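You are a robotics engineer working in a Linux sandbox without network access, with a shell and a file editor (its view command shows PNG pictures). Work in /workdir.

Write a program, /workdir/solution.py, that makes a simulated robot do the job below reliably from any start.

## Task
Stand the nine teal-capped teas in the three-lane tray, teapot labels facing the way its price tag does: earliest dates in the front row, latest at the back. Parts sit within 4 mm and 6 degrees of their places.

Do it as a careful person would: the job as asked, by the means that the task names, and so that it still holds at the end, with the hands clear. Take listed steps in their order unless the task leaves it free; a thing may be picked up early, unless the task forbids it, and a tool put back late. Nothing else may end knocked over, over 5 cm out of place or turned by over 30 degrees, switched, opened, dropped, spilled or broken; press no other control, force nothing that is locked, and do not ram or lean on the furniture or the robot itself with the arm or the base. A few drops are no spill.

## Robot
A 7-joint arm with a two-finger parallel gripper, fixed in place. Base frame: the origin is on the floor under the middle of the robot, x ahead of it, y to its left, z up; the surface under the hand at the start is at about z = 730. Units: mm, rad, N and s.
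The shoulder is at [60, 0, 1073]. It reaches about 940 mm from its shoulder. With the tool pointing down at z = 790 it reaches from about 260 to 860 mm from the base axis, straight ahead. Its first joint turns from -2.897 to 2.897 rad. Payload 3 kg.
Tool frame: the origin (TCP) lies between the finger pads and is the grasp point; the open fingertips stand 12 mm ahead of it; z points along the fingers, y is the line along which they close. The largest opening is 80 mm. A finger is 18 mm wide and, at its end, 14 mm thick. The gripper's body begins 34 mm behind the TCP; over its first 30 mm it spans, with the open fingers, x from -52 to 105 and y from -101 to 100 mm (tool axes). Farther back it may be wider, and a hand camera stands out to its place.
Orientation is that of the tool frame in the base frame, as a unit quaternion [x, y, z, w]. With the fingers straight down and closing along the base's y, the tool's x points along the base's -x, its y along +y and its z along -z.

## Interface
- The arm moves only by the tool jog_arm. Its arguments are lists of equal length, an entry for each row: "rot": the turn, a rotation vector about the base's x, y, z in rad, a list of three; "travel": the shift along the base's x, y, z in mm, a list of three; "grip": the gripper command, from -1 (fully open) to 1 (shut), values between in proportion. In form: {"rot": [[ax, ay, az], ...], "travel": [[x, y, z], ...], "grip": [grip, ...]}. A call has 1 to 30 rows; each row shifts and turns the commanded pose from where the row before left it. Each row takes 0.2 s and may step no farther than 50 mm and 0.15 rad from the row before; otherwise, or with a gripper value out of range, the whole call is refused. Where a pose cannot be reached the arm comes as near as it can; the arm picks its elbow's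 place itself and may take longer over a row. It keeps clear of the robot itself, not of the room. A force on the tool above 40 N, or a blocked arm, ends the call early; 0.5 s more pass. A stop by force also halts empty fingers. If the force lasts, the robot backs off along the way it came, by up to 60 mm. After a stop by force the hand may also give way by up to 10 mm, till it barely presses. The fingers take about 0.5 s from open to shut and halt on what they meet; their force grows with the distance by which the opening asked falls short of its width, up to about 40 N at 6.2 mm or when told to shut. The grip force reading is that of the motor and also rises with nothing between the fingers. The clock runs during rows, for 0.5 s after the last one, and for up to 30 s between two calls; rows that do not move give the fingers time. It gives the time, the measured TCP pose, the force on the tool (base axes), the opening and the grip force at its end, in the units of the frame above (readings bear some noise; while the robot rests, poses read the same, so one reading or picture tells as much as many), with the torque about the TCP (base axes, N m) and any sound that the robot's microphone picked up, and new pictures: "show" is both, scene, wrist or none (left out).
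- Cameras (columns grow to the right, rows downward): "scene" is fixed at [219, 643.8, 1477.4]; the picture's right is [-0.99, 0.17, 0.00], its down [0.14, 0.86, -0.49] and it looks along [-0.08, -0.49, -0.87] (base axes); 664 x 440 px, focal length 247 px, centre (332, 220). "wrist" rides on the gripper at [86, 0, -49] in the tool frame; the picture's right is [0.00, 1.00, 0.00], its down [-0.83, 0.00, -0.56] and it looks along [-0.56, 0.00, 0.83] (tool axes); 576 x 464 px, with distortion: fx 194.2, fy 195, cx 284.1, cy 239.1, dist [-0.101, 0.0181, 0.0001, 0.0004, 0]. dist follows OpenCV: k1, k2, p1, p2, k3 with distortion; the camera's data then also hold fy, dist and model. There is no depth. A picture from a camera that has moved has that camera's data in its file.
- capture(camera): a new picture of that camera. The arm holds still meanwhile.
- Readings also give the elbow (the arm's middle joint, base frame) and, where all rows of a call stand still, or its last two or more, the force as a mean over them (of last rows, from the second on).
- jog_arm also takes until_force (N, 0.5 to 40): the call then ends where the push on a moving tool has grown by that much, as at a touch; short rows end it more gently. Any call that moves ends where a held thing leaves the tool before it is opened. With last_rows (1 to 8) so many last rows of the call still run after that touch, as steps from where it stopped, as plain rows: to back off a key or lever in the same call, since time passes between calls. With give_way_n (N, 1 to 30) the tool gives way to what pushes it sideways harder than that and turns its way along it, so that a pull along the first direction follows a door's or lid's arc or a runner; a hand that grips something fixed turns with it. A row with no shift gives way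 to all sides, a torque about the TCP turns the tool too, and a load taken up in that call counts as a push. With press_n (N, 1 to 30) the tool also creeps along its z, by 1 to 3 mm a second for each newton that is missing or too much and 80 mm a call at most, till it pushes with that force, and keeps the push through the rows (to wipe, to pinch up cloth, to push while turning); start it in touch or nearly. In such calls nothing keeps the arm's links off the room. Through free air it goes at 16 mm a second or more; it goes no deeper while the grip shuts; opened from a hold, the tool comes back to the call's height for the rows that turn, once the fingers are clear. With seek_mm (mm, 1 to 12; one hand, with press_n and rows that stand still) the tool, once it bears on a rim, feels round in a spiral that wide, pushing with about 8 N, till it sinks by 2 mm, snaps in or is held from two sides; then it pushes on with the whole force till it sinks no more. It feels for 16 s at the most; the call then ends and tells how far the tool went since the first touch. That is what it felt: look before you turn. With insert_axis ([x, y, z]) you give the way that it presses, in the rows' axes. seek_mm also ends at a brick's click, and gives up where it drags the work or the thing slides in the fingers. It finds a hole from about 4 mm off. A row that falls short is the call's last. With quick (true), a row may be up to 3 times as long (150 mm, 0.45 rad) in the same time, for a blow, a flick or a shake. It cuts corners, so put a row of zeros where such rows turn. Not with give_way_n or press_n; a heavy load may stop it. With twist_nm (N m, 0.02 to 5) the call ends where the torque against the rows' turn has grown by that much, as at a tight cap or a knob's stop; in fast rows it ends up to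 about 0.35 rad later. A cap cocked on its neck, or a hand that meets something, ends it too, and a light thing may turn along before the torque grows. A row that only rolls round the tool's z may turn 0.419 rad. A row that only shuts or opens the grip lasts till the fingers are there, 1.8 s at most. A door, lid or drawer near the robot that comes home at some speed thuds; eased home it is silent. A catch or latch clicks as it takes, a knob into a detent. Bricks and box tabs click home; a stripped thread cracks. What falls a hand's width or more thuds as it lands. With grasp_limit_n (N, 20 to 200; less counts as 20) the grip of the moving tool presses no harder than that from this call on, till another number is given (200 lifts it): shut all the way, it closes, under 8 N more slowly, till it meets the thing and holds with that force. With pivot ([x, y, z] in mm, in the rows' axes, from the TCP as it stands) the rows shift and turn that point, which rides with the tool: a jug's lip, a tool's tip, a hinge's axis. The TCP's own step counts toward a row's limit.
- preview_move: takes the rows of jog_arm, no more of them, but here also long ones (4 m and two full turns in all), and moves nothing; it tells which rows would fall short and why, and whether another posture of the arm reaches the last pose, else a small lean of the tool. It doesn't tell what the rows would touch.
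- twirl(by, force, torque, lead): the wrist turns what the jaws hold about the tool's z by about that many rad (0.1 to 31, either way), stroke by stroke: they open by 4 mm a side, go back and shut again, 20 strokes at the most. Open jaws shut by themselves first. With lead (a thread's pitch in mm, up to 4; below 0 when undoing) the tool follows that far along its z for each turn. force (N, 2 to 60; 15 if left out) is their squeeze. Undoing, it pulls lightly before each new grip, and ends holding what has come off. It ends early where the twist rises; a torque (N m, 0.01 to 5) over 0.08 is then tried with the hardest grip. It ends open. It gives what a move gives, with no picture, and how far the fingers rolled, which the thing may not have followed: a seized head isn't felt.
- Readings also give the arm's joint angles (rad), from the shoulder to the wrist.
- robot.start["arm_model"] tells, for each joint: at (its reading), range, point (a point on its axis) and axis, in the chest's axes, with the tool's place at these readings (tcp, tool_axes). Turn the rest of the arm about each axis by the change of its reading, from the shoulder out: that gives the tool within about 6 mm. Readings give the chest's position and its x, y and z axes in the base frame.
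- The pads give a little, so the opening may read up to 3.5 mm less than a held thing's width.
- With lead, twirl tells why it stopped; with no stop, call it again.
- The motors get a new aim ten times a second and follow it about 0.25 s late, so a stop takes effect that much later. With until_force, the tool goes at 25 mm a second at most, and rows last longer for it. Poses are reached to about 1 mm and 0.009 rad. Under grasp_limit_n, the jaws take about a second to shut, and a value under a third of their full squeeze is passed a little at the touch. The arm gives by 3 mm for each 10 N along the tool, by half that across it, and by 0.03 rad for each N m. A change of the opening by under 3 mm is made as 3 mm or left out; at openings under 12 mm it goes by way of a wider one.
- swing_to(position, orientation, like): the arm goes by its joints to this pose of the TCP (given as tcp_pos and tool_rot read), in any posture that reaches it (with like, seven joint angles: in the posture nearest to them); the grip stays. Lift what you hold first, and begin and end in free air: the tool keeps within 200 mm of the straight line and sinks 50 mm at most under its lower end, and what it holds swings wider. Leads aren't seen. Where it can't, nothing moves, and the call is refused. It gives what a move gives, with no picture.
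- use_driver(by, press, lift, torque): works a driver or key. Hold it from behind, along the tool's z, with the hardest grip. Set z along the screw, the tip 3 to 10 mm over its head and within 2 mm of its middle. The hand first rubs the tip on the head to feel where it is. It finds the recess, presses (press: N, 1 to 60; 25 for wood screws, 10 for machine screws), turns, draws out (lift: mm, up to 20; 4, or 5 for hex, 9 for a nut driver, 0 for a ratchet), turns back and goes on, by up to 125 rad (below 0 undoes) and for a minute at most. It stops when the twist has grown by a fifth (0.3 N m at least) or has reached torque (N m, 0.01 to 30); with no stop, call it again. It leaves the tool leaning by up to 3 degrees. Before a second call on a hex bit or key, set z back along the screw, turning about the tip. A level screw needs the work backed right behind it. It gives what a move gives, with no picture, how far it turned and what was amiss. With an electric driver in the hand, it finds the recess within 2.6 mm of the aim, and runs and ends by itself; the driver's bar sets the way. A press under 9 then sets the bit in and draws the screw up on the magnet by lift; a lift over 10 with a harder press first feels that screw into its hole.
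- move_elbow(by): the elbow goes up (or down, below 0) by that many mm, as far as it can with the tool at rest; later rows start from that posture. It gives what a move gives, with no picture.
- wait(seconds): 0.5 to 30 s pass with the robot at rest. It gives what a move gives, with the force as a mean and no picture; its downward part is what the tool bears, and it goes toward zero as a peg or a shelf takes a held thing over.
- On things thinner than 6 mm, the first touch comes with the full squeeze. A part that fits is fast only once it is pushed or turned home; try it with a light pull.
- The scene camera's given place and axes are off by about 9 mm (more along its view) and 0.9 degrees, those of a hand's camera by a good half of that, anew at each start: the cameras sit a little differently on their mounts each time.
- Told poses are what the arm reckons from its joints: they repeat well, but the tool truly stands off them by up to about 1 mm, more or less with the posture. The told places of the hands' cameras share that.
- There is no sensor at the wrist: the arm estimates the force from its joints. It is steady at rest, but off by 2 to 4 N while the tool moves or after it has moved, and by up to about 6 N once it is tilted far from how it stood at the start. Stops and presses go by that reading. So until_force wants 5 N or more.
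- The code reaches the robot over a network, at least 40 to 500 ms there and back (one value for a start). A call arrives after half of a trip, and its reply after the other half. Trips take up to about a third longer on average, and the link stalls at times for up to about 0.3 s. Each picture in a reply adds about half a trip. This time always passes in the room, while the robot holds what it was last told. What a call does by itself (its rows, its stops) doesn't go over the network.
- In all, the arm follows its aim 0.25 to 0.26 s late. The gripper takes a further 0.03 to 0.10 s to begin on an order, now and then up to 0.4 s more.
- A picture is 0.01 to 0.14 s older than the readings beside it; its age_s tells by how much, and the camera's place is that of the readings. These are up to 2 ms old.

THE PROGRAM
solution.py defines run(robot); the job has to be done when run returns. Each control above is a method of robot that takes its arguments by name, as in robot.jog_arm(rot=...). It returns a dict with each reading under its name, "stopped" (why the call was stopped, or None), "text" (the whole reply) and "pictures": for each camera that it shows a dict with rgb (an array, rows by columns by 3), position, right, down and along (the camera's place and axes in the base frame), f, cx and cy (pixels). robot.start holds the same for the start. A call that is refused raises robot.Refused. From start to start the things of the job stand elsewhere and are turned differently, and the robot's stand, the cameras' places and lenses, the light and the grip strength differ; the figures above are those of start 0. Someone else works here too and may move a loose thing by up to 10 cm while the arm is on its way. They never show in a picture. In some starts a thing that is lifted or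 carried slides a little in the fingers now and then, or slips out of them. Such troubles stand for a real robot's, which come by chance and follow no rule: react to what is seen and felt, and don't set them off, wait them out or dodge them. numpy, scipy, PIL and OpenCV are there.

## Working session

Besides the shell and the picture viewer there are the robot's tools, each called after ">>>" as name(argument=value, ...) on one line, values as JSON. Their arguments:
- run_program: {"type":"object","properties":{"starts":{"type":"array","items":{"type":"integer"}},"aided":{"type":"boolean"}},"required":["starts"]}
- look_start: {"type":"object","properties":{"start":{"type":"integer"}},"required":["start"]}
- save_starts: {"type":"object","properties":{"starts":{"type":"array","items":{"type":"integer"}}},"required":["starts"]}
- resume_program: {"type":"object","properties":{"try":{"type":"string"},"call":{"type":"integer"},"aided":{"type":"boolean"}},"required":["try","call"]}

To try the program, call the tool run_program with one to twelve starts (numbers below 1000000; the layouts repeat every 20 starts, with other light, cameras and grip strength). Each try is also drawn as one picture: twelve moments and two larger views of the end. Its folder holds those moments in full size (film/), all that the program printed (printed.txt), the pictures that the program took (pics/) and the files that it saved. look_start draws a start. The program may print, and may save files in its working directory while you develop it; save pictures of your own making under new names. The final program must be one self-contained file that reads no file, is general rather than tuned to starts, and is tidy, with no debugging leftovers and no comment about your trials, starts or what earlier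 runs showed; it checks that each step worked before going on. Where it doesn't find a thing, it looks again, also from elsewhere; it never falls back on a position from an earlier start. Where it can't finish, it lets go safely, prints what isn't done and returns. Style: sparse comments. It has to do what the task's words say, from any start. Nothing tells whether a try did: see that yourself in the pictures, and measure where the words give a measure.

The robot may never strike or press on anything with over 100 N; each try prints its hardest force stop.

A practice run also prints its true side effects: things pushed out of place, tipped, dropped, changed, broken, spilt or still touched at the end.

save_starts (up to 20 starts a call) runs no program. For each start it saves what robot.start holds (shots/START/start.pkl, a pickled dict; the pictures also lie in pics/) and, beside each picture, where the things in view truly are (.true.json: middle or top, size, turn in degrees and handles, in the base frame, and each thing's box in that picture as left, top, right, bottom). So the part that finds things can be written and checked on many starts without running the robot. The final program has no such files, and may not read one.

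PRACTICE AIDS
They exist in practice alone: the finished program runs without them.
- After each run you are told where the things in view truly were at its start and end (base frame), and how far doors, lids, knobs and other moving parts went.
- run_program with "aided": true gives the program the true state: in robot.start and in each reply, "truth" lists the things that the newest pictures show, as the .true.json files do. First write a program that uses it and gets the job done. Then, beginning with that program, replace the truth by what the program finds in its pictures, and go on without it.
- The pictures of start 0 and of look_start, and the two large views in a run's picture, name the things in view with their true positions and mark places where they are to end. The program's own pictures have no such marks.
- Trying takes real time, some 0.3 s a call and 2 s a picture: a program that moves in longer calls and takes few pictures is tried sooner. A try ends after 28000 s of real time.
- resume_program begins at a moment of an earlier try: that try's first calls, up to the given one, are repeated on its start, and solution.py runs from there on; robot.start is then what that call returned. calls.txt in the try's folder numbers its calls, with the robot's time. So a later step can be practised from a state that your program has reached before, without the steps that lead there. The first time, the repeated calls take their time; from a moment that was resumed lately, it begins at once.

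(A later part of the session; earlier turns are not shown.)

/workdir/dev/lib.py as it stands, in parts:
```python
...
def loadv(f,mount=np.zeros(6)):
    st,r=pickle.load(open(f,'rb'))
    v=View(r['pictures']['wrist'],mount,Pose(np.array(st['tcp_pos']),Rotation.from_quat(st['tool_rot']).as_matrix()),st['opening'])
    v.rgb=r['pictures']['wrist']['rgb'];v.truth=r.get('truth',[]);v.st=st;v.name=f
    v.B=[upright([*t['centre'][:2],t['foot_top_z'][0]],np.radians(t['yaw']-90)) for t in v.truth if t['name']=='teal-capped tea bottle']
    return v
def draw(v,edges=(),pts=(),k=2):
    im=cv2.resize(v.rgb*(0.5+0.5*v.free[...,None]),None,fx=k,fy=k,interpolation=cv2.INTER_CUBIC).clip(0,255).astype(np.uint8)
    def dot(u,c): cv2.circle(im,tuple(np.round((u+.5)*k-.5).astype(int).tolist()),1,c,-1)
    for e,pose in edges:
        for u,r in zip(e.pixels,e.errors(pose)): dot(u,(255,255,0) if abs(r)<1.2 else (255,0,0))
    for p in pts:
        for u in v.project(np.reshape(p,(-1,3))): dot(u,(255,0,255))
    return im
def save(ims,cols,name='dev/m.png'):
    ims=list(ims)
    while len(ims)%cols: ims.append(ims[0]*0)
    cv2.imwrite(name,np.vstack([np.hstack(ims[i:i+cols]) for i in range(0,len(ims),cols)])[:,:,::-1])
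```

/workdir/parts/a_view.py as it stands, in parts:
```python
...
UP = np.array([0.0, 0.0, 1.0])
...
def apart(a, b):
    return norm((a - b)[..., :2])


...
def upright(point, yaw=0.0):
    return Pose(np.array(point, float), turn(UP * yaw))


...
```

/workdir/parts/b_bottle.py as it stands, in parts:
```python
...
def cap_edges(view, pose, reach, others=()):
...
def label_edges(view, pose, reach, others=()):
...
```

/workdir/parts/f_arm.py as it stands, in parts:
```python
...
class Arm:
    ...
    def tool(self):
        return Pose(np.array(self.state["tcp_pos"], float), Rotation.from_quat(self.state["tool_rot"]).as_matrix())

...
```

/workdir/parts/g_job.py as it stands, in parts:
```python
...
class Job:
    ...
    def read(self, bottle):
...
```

>>> run_program(starts=[0,1,2,3,4,7,12,13], aided=true)

```text
start 0: the program ran to its end; ended at 619 s after 358 calls; force stops 0; side effects: none; picture: runs/008_start0/film.png
truly, at the start (base frame, mm): teal-capped tea bottle middle [261.0, 689.0, 807.0], turned 149.0 degrees; teal-capped tea bottle middle [319.0, 619.0, 807.0], turned 24.0 degrees; teal-capped tea bottle middle [376.0, 548.0, 807.0], turned 109.0 degrees; teal-capped tea bottle middle [222.0, 598.0, 807.0], turned -171.0 degrees; teal-capped tea bottle middle [279.0, 528.0, 807.0], turned 134.0 degrees; teal-capped tea bottle middle [635.0, 286.0, 807.0], turned 168.0 degrees; teal-capped tea bottle middle [757.0, 176.0, 807.0], turned -17.0 degrees; teal-capped tea bottle middle [674.0, 132.0, 807.0], turned 128.0 degrees; teal-capped tea bottle middle [600.0, 200.0, 807.0], turned 68.0 degrees; teal bottle cap middle [600.0, 200.0, 875.0], turned 68.0 degrees; teal bottle cap middle [635.0, 286.0, 875.0], turned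 168.0 degrees; three-lane tray middle [505.0, 406.0, 753.0], turned -45.0 degrees; teal bottle cap middle [376.0, 548.0, 875.0], turned 109.0 degrees; teal bottle cap middle [279.0, 528.0, 875.0], turned 134.0 degrees; teal bottle cap middle [674.0, 132.0, 875.0], turned 128.0 degrees; teal bottle cap middle [319.0, 619.0, 875.0], turned 24.0 degrees
truly, at the end (base frame, mm): teal-capped tea bottle middle [505.0, 497.0, 812.0], turned -46.0 degrees; teal-capped tea bottle middle [420.0, 412.0, 812.0], turned -45.0 degrees; teal-capped tea bottle middle [508.0, 409.0, 812.0], turned -45.0 degrees; teal-capped tea bottle middle [461.0, 455.0, 812.0], turned -46.0 degrees; teal-capped tea bottle middle [551.0, 451.0, 812.0], turned -45.0 degrees; teal-capped tea bottle middle [465.0, 366.0, 812.0], turned -46.0 degrees; teal-capped tea bottle middle [597.0, 405.0, 812.0], turned -46.0 degrees; teal-capped tea bottle middle [511.0, 319.0, 812.0], turned -46.0 degrees; teal-capped tea bottle middle [554.0, 362.0, 812.0], turned -44.0 degrees; teal bottle cap middle [508.0, 409.0, 881.0], turned -45.0 degrees; teal bottle cap middle [465.0, 366.0, 881.0], turned -46.0 degrees; teal bottle cap middle [551.0, 451.0, 881.0], turned -45.0 degrees; teal bottle cap middle [554.0, 362.0, 881.0], turned -44.0 degrees; teal bottle cap middle [461.0, 455.0, 881.0], turned -46.0 degrees; teal bottle cap middle [420.0, 412.0, 881.0], turned -45.0 degrees; teal bottle cap middle [597.0, 405.0, 881.0], turned -46.0 degrees
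Looking again: stopped in row 6: the held thing left the tool; the commanded pose is now the measured one
All nine teas stand in the tray, earliest dates in front.

start 1: the program ran to its end; ended at 545 s after 315 calls; force stops 0; side effects: none; picture: runs/008_start1/film.png
truly, at the start (base frame, mm): teal-capped tea bottle middle [150.0, 639.0, 807.0], turned 155.0 degrees; teal-capped tea bottle middle [214.0, 574.0, 807.0], turned 30.0 degrees; teal-capped tea bottle middle [278.0, 510.0, 807.0], turned 115.0 degrees; teal-capped tea bottle middle [119.0, 545.0, 807.0], turned -165.0 degrees; teal-capped tea bottle middle [183.0, 480.0, 807.0], turned 140.0 degrees; teal-capped tea bottle middle [577.0, 268.0, 807.0], turned 173.0 degrees; teal-capped tea bottle middle [709.0, 171.0, 807.0], turned -12.0 degrees; teal-capped tea bottle middle [631.0, 119.0, 807.0], turned 133.0 degrees; teal-capped tea bottle middle [550.0, 179.0, 807.0], turned 73.0 degrees; teal bottle cap middle [550.0, 179.0, 875.0], turned 73.0 degrees; teal bottle cap middle [631.0, 119.0, 875.0], turned 133.0 degrees; teal bottle cap middle [577.0, 268.0, 875.0], turned 173.0 degrees; teal bottle cap middle [709.0, 171.0, 875.0], turned -12.0 degrees; shallow tea case middle [617.0, 184.0, 743.0], turned -37.0 degrees
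truly, at the end (base frame, mm): teal-capped tea bottle middle [399.0, 461.0, 812.0], turned -46.0 degrees; teal-capped tea bottle middle [310.0, 376.0, 812.0], turned -45.0 degrees; teal-capped tea bottle middle [401.0, 373.0, 812.0], turned -45.0 degrees; teal-capped tea bottle middle [353.0, 418.0, 812.0], turned -44.0 degrees; teal-capped tea bottle middle [443.0, 415.0, 812.0], turned -45.0 degrees; teal-capped tea bottle middle [358.0, 331.0, 812.0], turned -46.0 degrees; teal-capped tea bottle middle [490.0, 370.0, 812.0], turned -45.0 degrees; teal-capped tea bottle middle [406.0, 285.0, 812.0], turned -46.0 degrees; teal-capped tea bottle middle [447.0, 327.0, 812.0], turned -45.0 degrees; teal bottle cap middle [401.0, 373.0, 881.0], turned -45.0 degrees; teal bottle cap middle [358.0, 331.0, 881.0], turned -46.0 degrees; teal bottle cap middle [443.0, 415.0, 881.0], turned -45.0 degrees; teal bottle cap middle [447.0, 327.0, 881.0], turned -45.0 degrees; teal bottle cap middle [353.0, 418.0, 881.0], turned -44.0 degrees; teal bottle cap middle [406.0, 285.0, 881.0], turned -46.0 degrees; teal bottle cap middle [399.0, 461.0, 881.0], turned -46.0 degrees
All nine teas stand in the tray, earliest dates in front.

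start 2: the program ran to its end; ended at 1205 s after 597 calls; force stops 0; side effects: none; picture: runs/008_start2/film.png
truly, at the start (base frame, mm): teal-capped tea bottle middle [214.0, 553.0, 807.0], turned 149.0 degrees; teal-capped tea bottle middle [271.0, 482.0, 807.0], turned 24.0 degrees; teal-capped tea bottle middle [328.0, 411.0, 807.0], turned 109.0 degrees; teal-capped tea bottle middle [174.0, 462.0, 807.0], turned -171.0 degrees; teal-capped tea bottle middle [231.0, 391.0, 807.0], turned 134.0 degrees; teal-capped tea bottle middle [613.0, 175.0, 807.0], turned 173.0 degrees; teal-capped tea bottle middle [744.0, 76.0, 807.0], turned -12.0 degrees; teal-capped tea bottle middle [665.0, 25.0, 807.0], turned 133.0 degrees; teal-capped tea bottle middle [585.0, 86.0, 807.0], turned 73.0 degrees; teal bottle cap middle [231.0, 391.0, 875.0], turned 134.0 degrees; teal bottle cap middle [328.0, 411.0, 875.0], turned 109.0 degrees; teal bottle cap middle [174.0, 462.0, 875.0], turned -171.0 degrees; teal bottle cap middle [271.0, 482.0, 875.0], turned 24.0 degrees; teal bottle cap middle [214.0, 553.0, 875.0], turned 149.0 degrees; shallow tea case middle [237.0, 454.0, 743.0], turned -51.0 degrees; three-lane tray middle [435.0, 265.0, 753.0], turned -45.0 degrees
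truly, at the end (base frame, mm): teal-capped tea bottle middle [378.0, 451.0, 758.0], turned 8.0 degrees; teal-capped tea bottle middle [263.0, 478.0, 807.0], turned 158.0 degrees; teal-capped tea bottle middle [437.0, 267.0, 812.0], turned -45.0 degrees; teal-capped tea bottle middle [391.0, 312.0, 812.0], turned -46.0 degrees; teal-capped tea bottle middle [479.0, 310.0, 812.0], turned -46.0 degrees; teal-capped tea bottle middle [395.0, 225.0, 812.0], turned -45.0 degrees; teal-capped tea bottle middle [744.0, 76.0, 807.0], turned -12.0 degrees; teal-capped tea bottle middle [665.0, 25.0, 807.0], turned 133.0 degrees; teal-capped tea bottle middle [585.0, 86.0, 807.0], turned 73.0 degrees; teal bottle cap middle [263.0, 478.0, 875.0], turned 158.0 degrees; teal bottle cap middle [391.0, 312.0, 881.0], turned -46.0 degrees; shallow tea case middle [215.0, 444.0, 743.0], turned -53.0 degrees; green lane tag middle [347.0, 607.0, 757.0], turned -39.0 degrees; yellow lane tag middle [279.0, 663.0, 757.0], turned -39.0 degrees; tag rack middle [346.0, 605.0, 739.0], turned -39.0 degrees; red lane tag middle [416.0, 551.0, 757.0], turned -39.0 degrees
Looking again: stopped in row 13: the held thing left the tool; the commanded pose is now the measured one
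Looking again: 8 teas were found instead of 9
Looking again: 8 teas were found instead of 9
Looking again: 8 teas were found instead of 9
Looking again: 8 teas were found instead of 9
Looking again: 8 teas were found instead of 9
Looking again: 8 teas were found instead of 9
Looking again: 8 teas were found instead of 9
Looking again: 8 teas were found instead of 9
Looking again: 8 teas were found instead of 9
Looking again: 8 teas were found instead of 9
Looking again: 8 teas were found instead of 9
Looking again: 8 teas were found instead of 9
Looking again: 8 teas were found instead of 9
Not done: 8 teas were found instead of 9.

start 3: the program ran to its end; ended at 564 s after 339 calls; force stops 0; side effects: none; picture: runs/008_start3/film.png
truly, at the start (base frame, mm): teal-capped tea bottle middle [254.0, 747.0, 807.0], turned 150.0 degrees; teal-capped tea bottle middle [313.0, 677.0, 807.0], turned 25.0 degrees; teal-capped tea bottle middle [372.0, 608.0, 807.0], turned 110.0 degrees; teal-capped tea bottle middle [216.0, 655.0, 807.0], turned -170.0 degrees; teal-capped tea bottle middle [275.0, 586.0, 807.0], turned 135.0 degrees; teal-capped tea bottle middle [640.0, 291.0, 807.0], turned 169.0 degrees; teal-capped tea bottle middle [763.0, 182.0, 807.0], turned -16.0 degrees; teal-capped tea bottle middle [680.0, 137.0, 807.0], turned 129.0 degrees; teal-capped tea bottle middle [605.0, 204.0, 807.0], turned 69.0 degrees; teal bottle cap middle [605.0, 204.0, 875.0], turned 69.0 degrees; teal bottle cap middle [680.0, 137.0, 875.0], turned 129.0 degrees; teal bottle cap middle [640.0, 291.0, 875.0], turned 169.0 degrees; teal bottle cap middle [763.0, 182.0, 875.0], turned -16.0 degrees; shallow tea case middle [672.0, 204.0,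 743.0], turned -41.0 degrees; three-lane tray middle [470.0, 442.0, 753.0], turned -45.0 degrees
truly, at the end (base frame, mm): teal-capped tea bottle middle [470.0, 532.0, 812.0], turned -46.0 degrees; teal-capped tea bottle middle [384.0, 447.0, 812.0], turned -45.0 degrees; teal-capped tea bottle middle [472.0, 444.0, 812.0], turned -45.0 degrees; teal-capped tea bottle middle [426.0, 490.0, 812.0], turned -45.0 degrees; teal-capped tea bottle middle [515.0, 487.0, 812.0], turned -44.0 degrees; teal-capped tea bottle middle [429.0, 401.0, 812.0], turned -45.0 degrees; teal-capped tea bottle middle [560.0, 441.0, 812.0], turned -44.0 degrees; teal-capped tea bottle middle [476.0, 356.0, 812.0], turned -45.0 degrees; teal-capped tea bottle middle [518.0, 400.0, 812.0], turned -44.0 degrees; teal bottle cap middle [472.0, 444.0, 881.0], turned -45.0 degrees; teal bottle cap middle [515.0, 487.0, 881.0], turned -44.0 degrees; teal bottle cap middle [429.0, 401.0, 881.0], turned -45.0 degrees; teal bottle cap middle [518.0, 400.0, 881.0], turned -44.0 degrees; teal bottle cap middle [426.0, 490.0, 881.0], turned -45.0 degrees; teal bottle cap middle [560.0, 441.0, 881.0], turned -44.0 degrees; teal bottle cap middle [470.0, 532.0, 881.0], turned -46.0 degrees
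All nine teas stand in the tray, earliest dates in front.

start 4: the program ran to its end; ended at 562 s after 356 calls; force stops 0; side effects: none; picture: runs/008_start4/film.png
truly, at the start (base frame, mm): teal-capped tea bottle middle [132.0, 736.0, 807.0], turned 154.0 degrees; teal-capped tea bottle middle [196.0, 671.0, 807.0], turned 29.0 degrees; teal-capped tea bottle middle [259.0, 606.0, 807.0], turned 114.0 degrees; teal-capped tea bottle middle [101.0, 642.0, 807.0], turned -166.0 degrees; teal-capped tea bottle middle [164.0, 577.0, 807.0], turned 139.0 degrees; teal-capped tea bottle middle [542.0, 274.0, 807.0], turned 175.0 degrees; teal-capped tea bottle middle [677.0, 181.0, 807.0], turned -10.0 degrees; teal-capped tea bottle middle [600.0, 127.0, 807.0], turned 135.0 degrees; teal-capped tea bottle middle [518.0, 184.0, 807.0], turned 75.0 degrees; teal bottle cap middle [164.0, 577.0, 875.0], turned 139.0 degrees; teal bottle cap middle [259.0, 606.0, 875.0], turned 114.0 degrees; teal bottle cap middle [101.0, 642.0, 875.0], turned -166.0 degrees; teal bottle cap middle [196.0, 671.0, 875.0], turned 29.0 degrees; three-lane tray middle [364.0, 406.0, 753.0], turned -45.0 degrees; teal bottle cap middle [542.0, 274.0, 875.0], turned 175.0 degrees; teal bottle cap middle [132.0, 736.0, 875.0], turned 154.0 degrees
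truly, at the end (base frame, mm): teal-capped tea bottle middle [363.0, 497.0, 812.0], turned -46.0 degrees; teal-capped tea bottle middle [277.0, 412.0, 812.0], turned -46.0 degrees; teal-capped tea bottle middle [366.0, 409.0, 812.0], turned -44.0 degrees; teal-capped tea bottle middle [319.0, 455.0, 812.0], turned -46.0 degrees; teal-capped tea bottle middle [410.0, 452.0, 812.0], turned -44.0 degrees; teal-capped tea bottle middle [324.0, 365.0, 812.0], turned -45.0 degrees; teal-capped tea bottle middle [456.0, 405.0, 812.0], turned -44.0 degrees; teal-capped tea bottle middle [369.0, 319.0, 812.0], turned -44.0 degrees; teal-capped tea bottle middle [412.0, 363.0, 812.0], turned -46.0 degrees; teal bottle cap middle [366.0, 409.0, 881.0], turned -44.0 degrees; teal bottle cap middle [324.0, 365.0, 881.0], turned -45.0 degrees; teal bottle cap middle [410.0, 452.0, 881.0], turned -44.0 degrees; teal bottle cap middle [412.0, 363.0, 881.0], turned -46.0 degrees; teal bottle cap middle [319.0, 455.0, 881.0], turned -46.0 degrees; teal bottle cap middle [363.0, 497.0, 881.0], turned -46.0 degrees; teal bottle cap middle [277.0, 412.0, 881.0], turned -46.0 degrees
Looking again: a tea would not go into its place
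All nine teas stand in the tray, earliest dates in front.

start 7: the program ran to its end; ended at 587 s after 314 calls; force stops 0; side effects: none; picture: runs/008_start7/film.png
truly, at the start (base frame, mm): teal-capped tea bottle middle [253.0, 739.0, 807.0], turned 144.0 degrees; teal-capped tea bottle middle [303.0, 663.0, 807.0], turned 19.0 degrees; teal-capped tea bottle middle [354.0, 588.0, 807.0], turned 104.0 degrees; teal-capped tea bottle middle [205.0, 652.0, 807.0], turned -176.0 degrees; teal-capped tea bottle middle [256.0, 577.0, 807.0], turned 129.0 degrees; teal-capped tea bottle middle [696.0, 332.0, 807.0], turned 168.0 degrees; teal-capped tea bottle middle [818.0, 224.0, 807.0], turned -17.0 degrees; teal-capped tea bottle middle [736.0, 179.0, 807.0], turned 128.0 degrees; teal-capped tea bottle middle [661.0, 245.0, 807.0], turned 68.0 degrees; teal bottle cap middle [256.0, 577.0, 875.0], turned 129.0 degrees; teal bottle cap middle [354.0, 588.0, 875.0], turned 104.0 degrees; teal bottle cap middle [205.0, 652.0, 875.0], turned -176.0 degrees; teal bottle cap middle [303.0, 663.0, 875.0], turned 19.0 degrees; teal bottle cap middle [253.0, 739.0, 875.0], turned 144.0 degrees; shallow tea case middle [267.0, 639.0, 743.0], turned -56.0 degrees; three-lane tray middle [470.0, 442.0, 753.0], turned -45.0 degrees
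truly, at the end (base frame, mm): teal-capped tea bottle middle [468.0, 533.0, 812.0], turned -45.0 degrees; teal-capped tea bottle middle [383.0, 448.0, 812.0], turned -45.0 degrees; teal-capped tea bottle middle [474.0, 443.0, 812.0], turned -45.0 degrees; teal-capped tea bottle middle [426.0, 490.0, 812.0], turned -45.0 degrees; teal-capped tea bottle middle [516.0, 487.0, 812.0], turned -45.0 degrees; teal-capped tea bottle middle [430.0, 401.0, 812.0], turned -45.0 degrees; teal-capped tea bottle middle [562.0, 440.0, 812.0], turned -46.0 degrees; teal-capped tea bottle middle [477.0, 356.0, 812.0], turned -46.0 degrees; teal-capped tea bottle middle [518.0, 398.0, 812.0], turned -45.0 degrees; teal bottle cap middle [474.0, 443.0, 881.0], turned -45.0 degrees; teal bottle cap middle [430.0, 401.0, 881.0], turned -45.0 degrees; teal bottle cap middle [516.0, 487.0, 881.0], turned -45.0 degrees; teal bottle cap middle [518.0, 398.0, 881.0], turned -45.0 degrees; teal bottle cap middle [426.0, 490.0, 881.0], turned -45.0 degrees; teal bottle cap middle [477.0, 356.0, 881.0], turned -46.0 degrees; teal bottle cap middle [468.0, 533.0, 881.0], turned -45.0 degrees
All nine teas stand in the tray, earliest dates in front.

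start 12: the program ran to its end; ended at 567 s after 326 calls; force stops 0; side effects: none; picture: runs/008_start12/film.png
truly, at the start (base frame, mm): teal-capped tea bottle middle [294.0, 710.0, 807.0], turned 148.0 degrees; teal-capped tea bottle middle [350.0, 638.0, 807.0], turned 23.0 degrees; teal-capped tea bottle middle [406.0, 567.0, 807.0], turned 108.0 degrees; teal-capped tea bottle middle [253.0, 620.0, 807.0], turned -172.0 degrees; teal-capped tea bottle middle [309.0, 548.0, 807.0], turned 133.0 degrees; teal-capped tea bottle middle [744.0, 262.0, 807.0], turned 156.0 degrees; teal-capped tea bottle middle [841.0, 130.0, 807.0], turned -29.0 degrees; teal-capped tea bottle middle [751.0, 103.0, 807.0], turned 116.0 degrees; teal-capped tea bottle middle [692.0, 184.0, 807.0], turned 56.0 degrees; teal bottle cap middle [692.0, 184.0, 875.0], turned 56.0 degrees; teal bottle cap middle [751.0, 103.0, 875.0], turned 116.0 degrees
truly, at the end (base frame, mm): teal-capped tea bottle middle [539.0, 462.0, 812.0], turned -45.0 degrees; teal-capped tea bottle middle [454.0, 377.0, 812.0], turned -46.0 degrees; teal-capped tea bottle middle [543.0, 373.0, 812.0], turned -44.0 degrees; teal-capped tea bottle middle [498.0, 420.0, 812.0], turned -46.0 degrees; teal-capped tea bottle middle [585.0, 415.0, 812.0], turned -45.0 degrees; teal-capped tea bottle middle [501.0, 331.0, 812.0], turned -45.0 degrees; teal-capped tea bottle middle [631.0, 369.0, 812.0], turned -45.0 degrees; teal-capped tea bottle middle [547.0, 284.0, 812.0], turned -46.0 degrees; teal-capped tea bottle middle [589.0, 327.0, 812.0], turned -45.0 degrees; teal bottle cap middle [543.0, 373.0, 881.0], turned -44.0 degrees; teal bottle cap middle [501.0, 331.0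, 881.0], turned -45.0 degrees; teal bottle cap middle [585.0, 415.0, 881.0], turned -45.0 degrees; teal bottle cap middle [589.0, 327.0, 881.0], turned -45.0 degrees; teal bottle cap middle [498.0, 420.0, 881.0], turned -46.0 degrees; teal bottle cap middle [454.0, 377.0, 881.0], turned -46.0 degrees; teal bottle cap middle [631.0, 369.0, 881.0], turned -45.0 degrees
All nine teas stand in the tray, earliest dates in front.

start 13: the program ran to its end; ended at 495 s after 308 calls; force stops 0; side effects: none; picture: runs/008_start13/film.png
truly, at the start (base frame, mm): teal-capped tea bottle middle [83.0, 577.0, 807.0], turned 163.0 degrees; teal-capped tea bottle middle [156.0, 523.0, 807.0], turned 38.0 degrees; teal-capped tea bottle middle [228.0, 468.0, 807.0], turned 123.0 degrees; teal-capped tea bottle middle [66.0, 480.0, 807.0], turned -157.0 degrees; teal-capped tea bottle middle [139.0, 425.0, 807.0], turned 148.0 degrees; teal-capped tea bottle middle [565.0, 180.0, 807.0], turned 151.0 degrees; teal-capped tea bottle middle [650.0, 40.0, 807.0], turned -34.0 degrees; teal-capped tea bottle middle [558.0, 22.0, 807.0], turned 111.0 degrees; teal-capped tea bottle middle [506.0, 108.0, 807.0], turned 51.0 degrees; teal bottle cap middle [506.0, 108.0, 875.0], turned 51.0 degrees; teal bottle cap middle [565.0, 180.0, 875.0], turned 151.0 degrees; teal bottle cap middle [558.0, 22.0, 875.0], turned 111.0 degrees; three-lane tray middle [328.0, 300.0, 753.0], turned -45.0 degrees; teal bottle cap middle [650.0, 40.0, 875.0], turned -34.0 degrees; front stop middle [605.0, 258.0, 756.0], turned -45.0 degrees; shallow tea case middle [570.0, 87.0, 743.0], turned -59.0 degrees
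truly, at the end (base frame, mm): teal-capped tea bottle middle [326.0, 391.0, 812.0], turned -45.0 degrees; teal-capped tea bottle middle [241.0, 305.0, 812.0], turned -45.0 degrees; teal-capped tea bottle middle [330.0, 303.0, 812.0], turned -45.0 degrees; teal-capped tea bottle middle [285.0, 349.0, 812.0], turned -45.0 degrees; teal-capped tea bottle middle [373.0, 346.0, 812.0], turned -44.0 degrees; teal-capped tea bottle middle [288.0, 260.0, 812.0], turned -45.0 degrees; teal-capped tea bottle middle [420.0, 300.0, 812.0], turned -45.0 degrees; teal-capped tea bottle middle [336.0, 212.0, 812.0], turned -45.0 degrees; teal-capped tea bottle middle [377.0, 257.0, 812.0], turned -45.0 degrees; teal bottle cap middle [330.0, 303.0, 881.0], turned -45.0 degrees; teal bottle cap middle [373.0, 346.0, 881.0], turned -44.0 degrees; teal bottle cap middle [288.0, 260.0, 881.0], turned -45.0 degrees; teal bottle cap middle [285.0, 349.0, 881.0], turned -45.0 degrees; teal bottle cap middle [377.0, 257.0, 881.0], turned -45.0 degrees; teal bottle cap middle [326.0, 391.0, 881.0], turned -45.0 degrees; teal bottle cap middle [420.0, 300.0, 881.0], turned -45.0 degrees
All nine teas stand in the tray, earliest dates in front.
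```

```bash
cd /workdir; python dev/ev.py 'runs/008*'; df -h . | tail -1
```

```text
runs/008_start0 n=9 rows=BFMMBFBFM maxpos=1.1 maxyaw=1.0 tilt=0 pics 104 touch 14 high 0 cpu 38 ['12 MAR 27', '16 MAY 27', '20 AUG 27']
    after pic ['66'] TROUBLE stopped in row 6: the held thing left the tool; the commanded pose is now the measured one
runs/008_start1 n=9 rows=BFMMBFBFM maxpos=3.2 maxyaw=1.0 tilt=0 pics 92 touch 14 high 0 cpu 37 ['12 MAR 27', '16 MAY 27', '20 AUG 27']
    after pic ['38'] 122 swing_to REFUSED it found no way there; nothing moved
runs/008_start12 n=9 rows=BFMMBFBFM maxpos=2.1 maxyaw=1.0 tilt=0 pics 96 touch 14 high 0 cpu 36 ['12 MAR 27', '16 MAY 27', '20 AUG 27']
runs/008_start13 n=9 rows=BFMMBFBFM maxpos=2.9 maxyaw=1.0 tilt=0 pics 90 touch 14 high 0 cpu 36 ['12 MAR 27', '16 MAY 27', '20 AUG 27']
runs/008_start2 n=9 rows=BMMMBFBMM maxpos=287.9 maxyaw=178.0 tilt=90 pics 181 touch 7 high 0 cpu 79 ['12 MAR 27', '16 MAY 27', '20 AUG 27']
    after pic ['65'] TROUBLE stopped in row 13: the held thing left the tool; the commanded pose is now the measured one
    after pic ['75'] TROUBLE 8 teas were found instead of 9
    after pic ['85'] TROUBLE 8 teas were found instead of 9
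    after pic ['95'] TROUBLE 8 teas were found instead of 9
    after pic ['105'] TROUBLE 8 teas were found instead of 9
    after pic ['115'] TROUBLE 8 teas were found instead of 9
    after pic ['125'] TROUBLE 8 teas were found instead of 9
    after pic ['135'] TROUBLE 8 teas were found instead of 9
    after pic ['145'] TROUBLE 8 teas were found instead of 9
    after pic ['155'] TROUBLE 8 teas were found instead of 9
    after pic ['165'] TROUBLE 8 teas were found instead of 9
    after pic ['175'] TROUBLE 8 teas were found instead of 9
    after pic ['185'] TROUBLE 8 teas were found instead of 9
    after pic ['195'] TROUBLE 8 teas were found instead of 9
runs/008_start3 n=9 rows=BFMMBFBFM maxpos=1.5 maxyaw=1.0 tilt=0 pics 99 touch 17 high 0 cpu 41 ['12 MAR 27', '16 MAY 27', '20 AUG 27']
runs/008_start4 n=9 rows=BFMMBFBFM maxpos=1.8 maxyaw=1.0 tilt=0 pics 105 touch 21 high 0 cpu 39 ['12 MAR 27', '16 MAY 27', '20 AUG 27']
    after pic ['48'] TROUBLE a tea would not go into its place
runs/008_start7 n=9 rows=BFMMBFBFM maxpos=2.1 maxyaw=1.0 tilt=0 pics 92 touch 14 high 0 cpu 36 ['12 MAR 27', '16 MAY 27', '20 AUG 27']
/dev/vda        252G  3.1G   79G   4% /
```

```bash
cd /workdir && grep -A14 "PIC 64 " runs/008_start2/log.txt | cut -c1-420; grep "PIC 6[6-9] " runs/008_start2/log.txt | cut -c1-700; echo; grep -A14 "PIC 65 " runs/008_start0/log.txt | cut -c1-220;  grep "PIC 6[7-9] \|PIC 7[0-6] " runs/008_start0/log.txt | cut -c1-300; echo; grep -A40 "PIC 43 " runs/008_start4/log.txt | grep -v glide| cut -c1-220
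```

```text
213 PIC 64 wrist [] cpu 33
  # confirm <[214.3 552.7 806.3] yaw 148.3 tilt 0.0 ERR [ 0.3 -0.3 -0.7] -0.7 t0> 0.98 [-0.4  0.1 -1.1] 0.20
214 jog_arm 404.0 [214.2, 552.8, 872.3] [ 1.23  0.37  0.07  2.13 -0.04  0.64 -2.05] [-0.6, -0.9, 1.4] 57.8 
  # glide [214.3 552.7 872.3] [-0.1  0.1  0. ] [-0.002  0.004 -0.006]
215 jog_arm 405.9 [214.1, 552.9, 872.5] [ 1.23  0.37  0.07  2.13 -0.04  0.64 -2.05] [1.0, 0.5, 1.3] 39.5 
216 jog_arm 408.0 [214.2, 552.3, 925.5] [ 1.21  0.27  0.09  2.12 -0.03  0.76 -2.06] [0.7, 0.4, -3.1] 39.5 
  # glide [214.3 552.7 926. ] [-0.1 -0.4 -0.5] [-0.002  0.004  0.004]
217 PIC 65 wrist [('teal-capped tea bottle', [214.0, 552.0, 860.0], 148.0, 0)] cpu 33
  # in_hand <[214.2 552.5 859.7] yaw 148.2 tilt 0.3 ERR [ 0.2  0.5 -0.3] 0.2 t0> 0.98 [-0.2 -0.4 -0.2] [-0.1  0.4  0.3]
  # route [array([272. , 557.4]), array([309.7   , 547.2983]), array([337.2983, 519.7   ])]
218 jog_arm 411.4 [340.8, 512.8, 926.2] [ 1.29  0.3  -0.23  2.08  0.1   0.76 -0.88] [-1.3, 1.3, 0.6] 0.0 stopped in row 13: the held thing left the tool; the commanded pose is
  # glide [436.5 360.3 925.8] [-95.7 152.5   0.4] [-0.003 -0.     1.871]
  # TROUBLE stopped in row 13: the held thing left the tool; the commanded pose is now the measured one
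219 jog_arm 413.0 [340.9, 512.8, 926.6] [ 1.29  0.3  -0.23  2.08  0.1   0.76 -0.87] [0.6, 0.7, 1.3] 57.5 
220 jog_arm 414.7 [340.8, 512.5, 965.0] [ 1.29  0.23 -0.23  2.06  0.07  0.84 -0.86] [0.0, 1.0, -0.7] 57.5 
224 PIC 66 wrist [('teal-capped tea bottle', [378.0, 451.0, 758.0], 8.0, 90), ('teal-capped tea bottle', [263.0, 478.0, 807.0], 158.0, 0), ('front stop', [835.0, 98.0, 756.0], -45.0, 0)] cpu 33
227 PIC 67 wrist [] cpu 33
230 PIC 68 wrist [] cpu 33
233 PIC 69 wrist [] cpu 33

213 PIC 65 wrist [] cpu 32
  # confirm <[460.9 455.3 812. ] yaw -46.3 tilt 0.0 ERR [-0.1  0.3 -0. ] -0.3 t0> 0.95 [-0.2 -0.2 -0.2] -0.40
  # assign ['16 MAY 27', '20 AUG 27', '12 MAR 27', '16 MAY 27', '20 AUG 27', '12 MAR 27', '16 MAY 27', '20 AUG 27', '12 MAR 27'] [1 3 2 7 8 4 0 6 5]
214 jog_arm 383.4 [462.2, 455.1, 965.0] [ 1.36  0.34 -0.55  1.96  0.23  0.9   0.68] [-1.5, 0.6, 0.4] 58.3 
  # glide [461.5 455.4 965. ] [ 0.7 -0.3  0. ] [ 0.002  0.    -0.   ]
215 swing_to 388.0 [260.6, 689.2, 965.2] [ 1.25  0.63  0.05  1.44 -0.04  1.08 -2.17] [1.1, -0.1, 1.7] 58.3 
216 jog_arm 389.2 [260.6, 689.1, 965.2] [ 1.25  0.63  0.05  1.44 -0.04  1.08 -2.17] [1.1, -0.1, 1.7] 58.3 
  # glide [260.7 688.8 965. ] [-0.1  0.3  0.2] [ 0.  0. -0.]
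217 jog_arm 390.2 [260.6, 689.1, 965.1] [ 1.25  0.63  0.05  1.44 -0.04  1.08 -2.17] [1.0, -0.1, 1.6] 58.3 
218 jog_arm 391.9 [260.4, 689.1, 923.2] [ 1.24  0.68  0.06  1.47 -0.04  1.   -2.16] [0.5, -0.3, 1.3] 58.3 
  # glide [260.7 688.8 923.2] [-0.3  0.3  0. ] [ 0.  0. -0.]
219 PIC 66 wrist [] cpu 32
  # confirm <[260.5 688.9 806.8] yaw 149.2 tilt 0.0 ERR [-0.5 -0.1 -0.2] 0.2 t0> 0.94 [-0.2  0.1 -0.4] 0.20
220 jog_arm 394.4 [261.1, 688.9, 872.8] [ 1.23  0.75  0.07  1.48 -0.06  0.92 -2.15] [0.2, 0.6, 2.0] 58.3 
  # glide [260.5 688.9 872.8] [ 0.6 -0.   0. ] [ 0.     0.    -0.004]
228 PIC 67 wrist [] cpu 32
231 PIC 68 wrist [] cpu 32
234 PIC 69 wrist [] cpu 32
237 PIC 70 wrist [] cpu 32
240 PIC 71 wrist [] cpu 32
243 PIC 72 wrist [] cpu 32
246 PIC 73 wrist [] cpu 32
249 PIC 74 wrist [] cpu 33
252 PIC 75 wrist [] cpu 33
257 PIC 76 wrist [] cpu 34

139 PIC 43 wrist [('teal-capped tea bottle', [260.0, 606.0, 861.0], 114.0, 0)] cpu 30
  # in_hand <[260.2 605.6 860.4] yaw 113.8 tilt 0.3 ERR [ 0.2 -0.4 -0.6] -0.2 t0> 0.96 [-0.4  0.3  0.3] [0.  0.4 0.5]
  # route []
140 jog_arm 237.4 [366.2, 408.1, 926.8] [ 1.29  0.11 -0.36  2.36  0.05  0.67  0.36] [0.0, 1.9, -3.3] 39.0 
141 PIC 44 wrist [('teal-capped tea bottle', [367.0, 408.0, 861.0], -45.0, 0)] cpu 30
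  # in_hand <[366.9 407.9 861.4] yaw -46.0 tilt 0.8 ERR [-0.1 -0.1  0.4] -1.0 t0> 0.82 [ 0.3 -0.2 -0.6] [ 0.3 -0.6  1.1]
142 jog_arm 238.7 [366.8, 408.9, 926.7] [ 1.29  0.12 -0.36  2.35  0.07  0.69  0.34] [0.3, 1.3, -4.6] 39.0 
143 jog_arm 242.3 [367.0, 409.2, 878.6] [ 1.32  0.23 -0.38  2.36  0.16  0.58  0.26] [1.0, 1.5, -2.8] 38.7 stopped in row 15: the force on the tool changed by as much as was ask
144 PIC 45 wrist [('teal-capped tea bottle', [367.0, 409.0, 812.0], -45.0, 1)] cpu 31
  # in_hand <[366.1 408.4 815.9] yaw -46.2 tilt 1.1 ERR [-0.9 -0.6  3.9] -1.2 t1> 0.82 [ 2.5 -0.1 -3.2] [-0.  -1.1  1.2]
  # touch [0.3 0.2 4.3] [ 0.5 -0.9 -1.2]
145 jog_arm 243.6 [369.2, 410.0, 882.3] [ 1.31  0.23 -0.38  2.34  0.17  0.62  0.23] [0.5, 1.1, -3.0] 38.7 
146 jog_arm 244.9 [369.2, 410.0, 879.0] [ 1.31  0.24 -0.37  2.34  0.18  0.61  0.23] [1.3, 1.7, -0.7] 38.7 stopped in row 4: the force on the tool changed by as much as was aske
147 PIC 46 wrist [] cpu 31
  # in_hand <[366.3 408.  818.7] yaw -45.3 tilt 0.7 ERR [-1.7 -1.   5.7] -1.3 t2> 0.75 [ 4.5 -0.2 -5.6] [-0.1 -0.8  0.1]
  # touch [-0.  -0.3  7.1] [ 0.5 -0.5 -0.3]
148 jog_arm 246.2 [370.4, 411.1, 882.9] [ 1.3   0.24 -0.37  2.32  0.18  0.64  0.22] [0.2, 1.6, -2.7] 38.7 
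149 jog_arm 247.6 [370.6, 411.5, 879.2] [ 1.3   0.24 -0.37  2.32  0.18  0.63  0.22] [0.2, 0.9, -1.9] 38.7 stopped in row 4: the force on the tool changed by as much as was aske
150 PIC 47 wrist [] cpu 31
  # in_hand <[368.3 409.9 815. ] yaw -44.9 tilt 1.4 ERR [ 0.3 -0.1  2. ] -0.9 t2> 0.79 [ 1.4 -0.3 -1.7] [-0.   1.4  0.1]
  # touch [-0.3  0.4  3.4] [-0.5  1.3  0.1]
151 jog_arm 249.6 [368.2, 409.9, 883.1] [ 1.31  0.22 -0.38  2.35  0.15  0.61  0.24] [1.9, 2.0, -3.0] 38.7 
152 jog_arm 251.2 [368.4, 410.6, 878.8] [ 1.31  0.24 -0.37  2.34  0.16  0.6   0.24] [-1.1, 1.5, -1.7] 38.7 stopped in row 5: the force on the tool changed by as much as was aske
153 PIC 48 wrist [] cpu 31
  # in_hand <[366.3 408.7 817. ] yaw -45.4 tilt 0.8 ERR [-0.7 -1.3  4. ] -1.4 t1> 0.81 [ 3.7 -0.2 -4.1] [ 0.  -0.8  0.4]
  # touch [0.3 0.2 5.4] [ 0.2 -0.8 -0.4]
  # TROUBLE a tea would not go into its place
154 jog_arm 252.6 [368.3, 410.5, 878.8] [ 1.3   0.24 -0.37  2.34  0.16  0.6   0.24] [0.4, 1.5, -2.0] 38.7 stopped in row 4: the force on the tool changed by as much as was aske
155 jog_arm 253.8 [367.8, 409.4, 879.0] [ 1.3   0.23 -0.37  2.35  0.16  0.6   0.24] [0.6, 1.4, 0.5] 57.6 
156 jog_arm 255.5 [367.6, 409.5, 964.7] [ 1.31  0.05 -0.38  2.31  0.03  0.8   0.33] [2.3, 0.9, -0.9] 57.6 
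```

View /workdir/runs/008_start2/film.png

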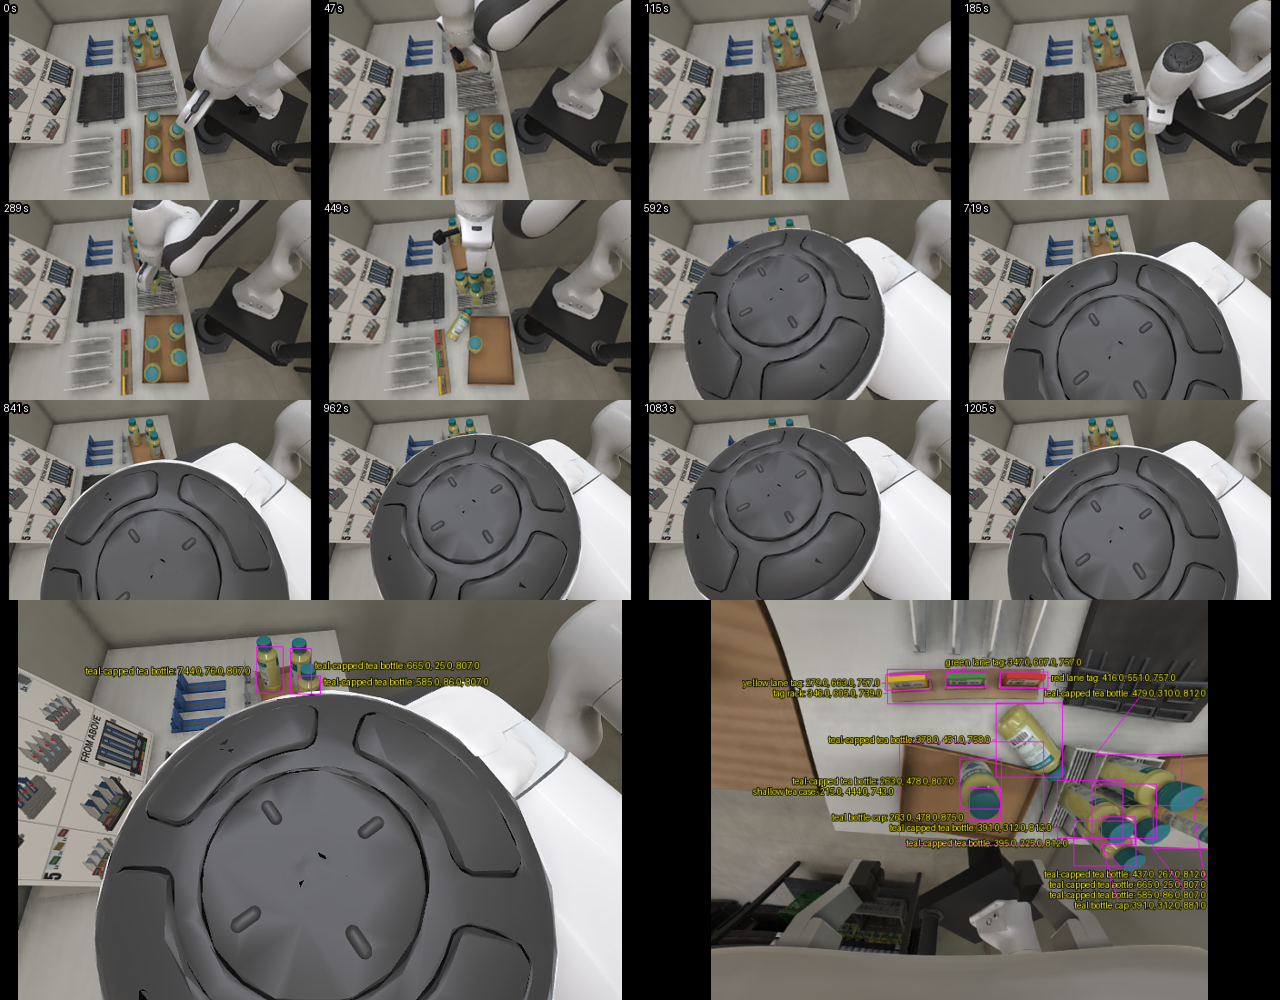

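```bash
cd /workdir && cat >> dev/lib.py <<'E'
import re
def mount_of(D): return np.array(re.findall(r'calib \[(.*?)\]',open(D+'/log.txt').read())[-1].split(),float)
def lv(D,n): return loadv(f'{D}/{int(n):03d}w.pkl',mount_of(D))
E
cat > dev/t9.py <<'E'
exec(open('dev/lib.py').read())
ims=[]
for n in (44,46):
    v=lv('runs/008_start4',n);b=min(v.B,key=lambda b:apart(b.p,v.tool.p))
    b=upright(v.tool.p-UP*139,b.yaw)
    e=[cap_edges(v,b,5)]+label_edges(v,b,5)
    ims.append(draw(v,[(x,b) for x in e],k=3)[450:1392,450:1250])
save(ims,2)
E
python dev/t9.py; grep -h in_hand runs/008*/log.txt | sed 's/.*ERR//' | tr -d '[]t>' | python -c "
import sys,numpy as np
A=np.array([l.split() for l in sys.stdin],float);np.set_printoptions(suppress=True,precision=2,linewidth=200)
print(len(A));print(A.mean(0));print(A.std(0));print(A[(np.abs(A[:,6:9]).max(1)>2)|(np.abs(A[:,9:]).max(1)>2.5)])"
```

```text
267
[-0.07 -0.23 -0.06 -0.11  0.15  0.89 -0.    0.05 -0.2   0.02  0.01  0.17]
[0.59 0.55 0.87 0.58 0.38 0.07 0.83 0.2  0.84 0.23 0.41 0.68]
[[-2.6  -0.8   4.9   2.2   0.    0.84  4.5  -0.1  -4.9  -0.4  -1.5  -2.1 ]
 [ 0.1   0.3  -2.   -0.5   0.    0.86 -2.6   0.1   1.9   0.    0.7   1.4 ]
 [ 2.5  -0.6  -2.4  -0.6   0.    0.78 -2.3  -0.6   2.3   0.6   0.2   1.  ]
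 [-0.9  -0.6   3.9  -1.2   1.    0.82  2.5  -0.1  -3.2  -0.   -1.1   1.2 ]
 [-1.7  -1.    5.7  -1.3   2.    0.75  4.5  -0.2  -5.6  -0.1  -0.8   0.1 ]
 [-0.7  -1.3   4.   -1.4   1.    0.81  3.7  -0.2  -4.1   0.   -0.8   0.4 ]
 [-0.    0.6  -1.    2.3   0.    0.8  -1.7   0.1   1.2  -0.8   1.   -2.6 ]
 [ 0.5   0.3   0.1  -1.1   1.    0.73 -0.5  -0.1  -0.    0.7  -0.6   3.  ]]
```

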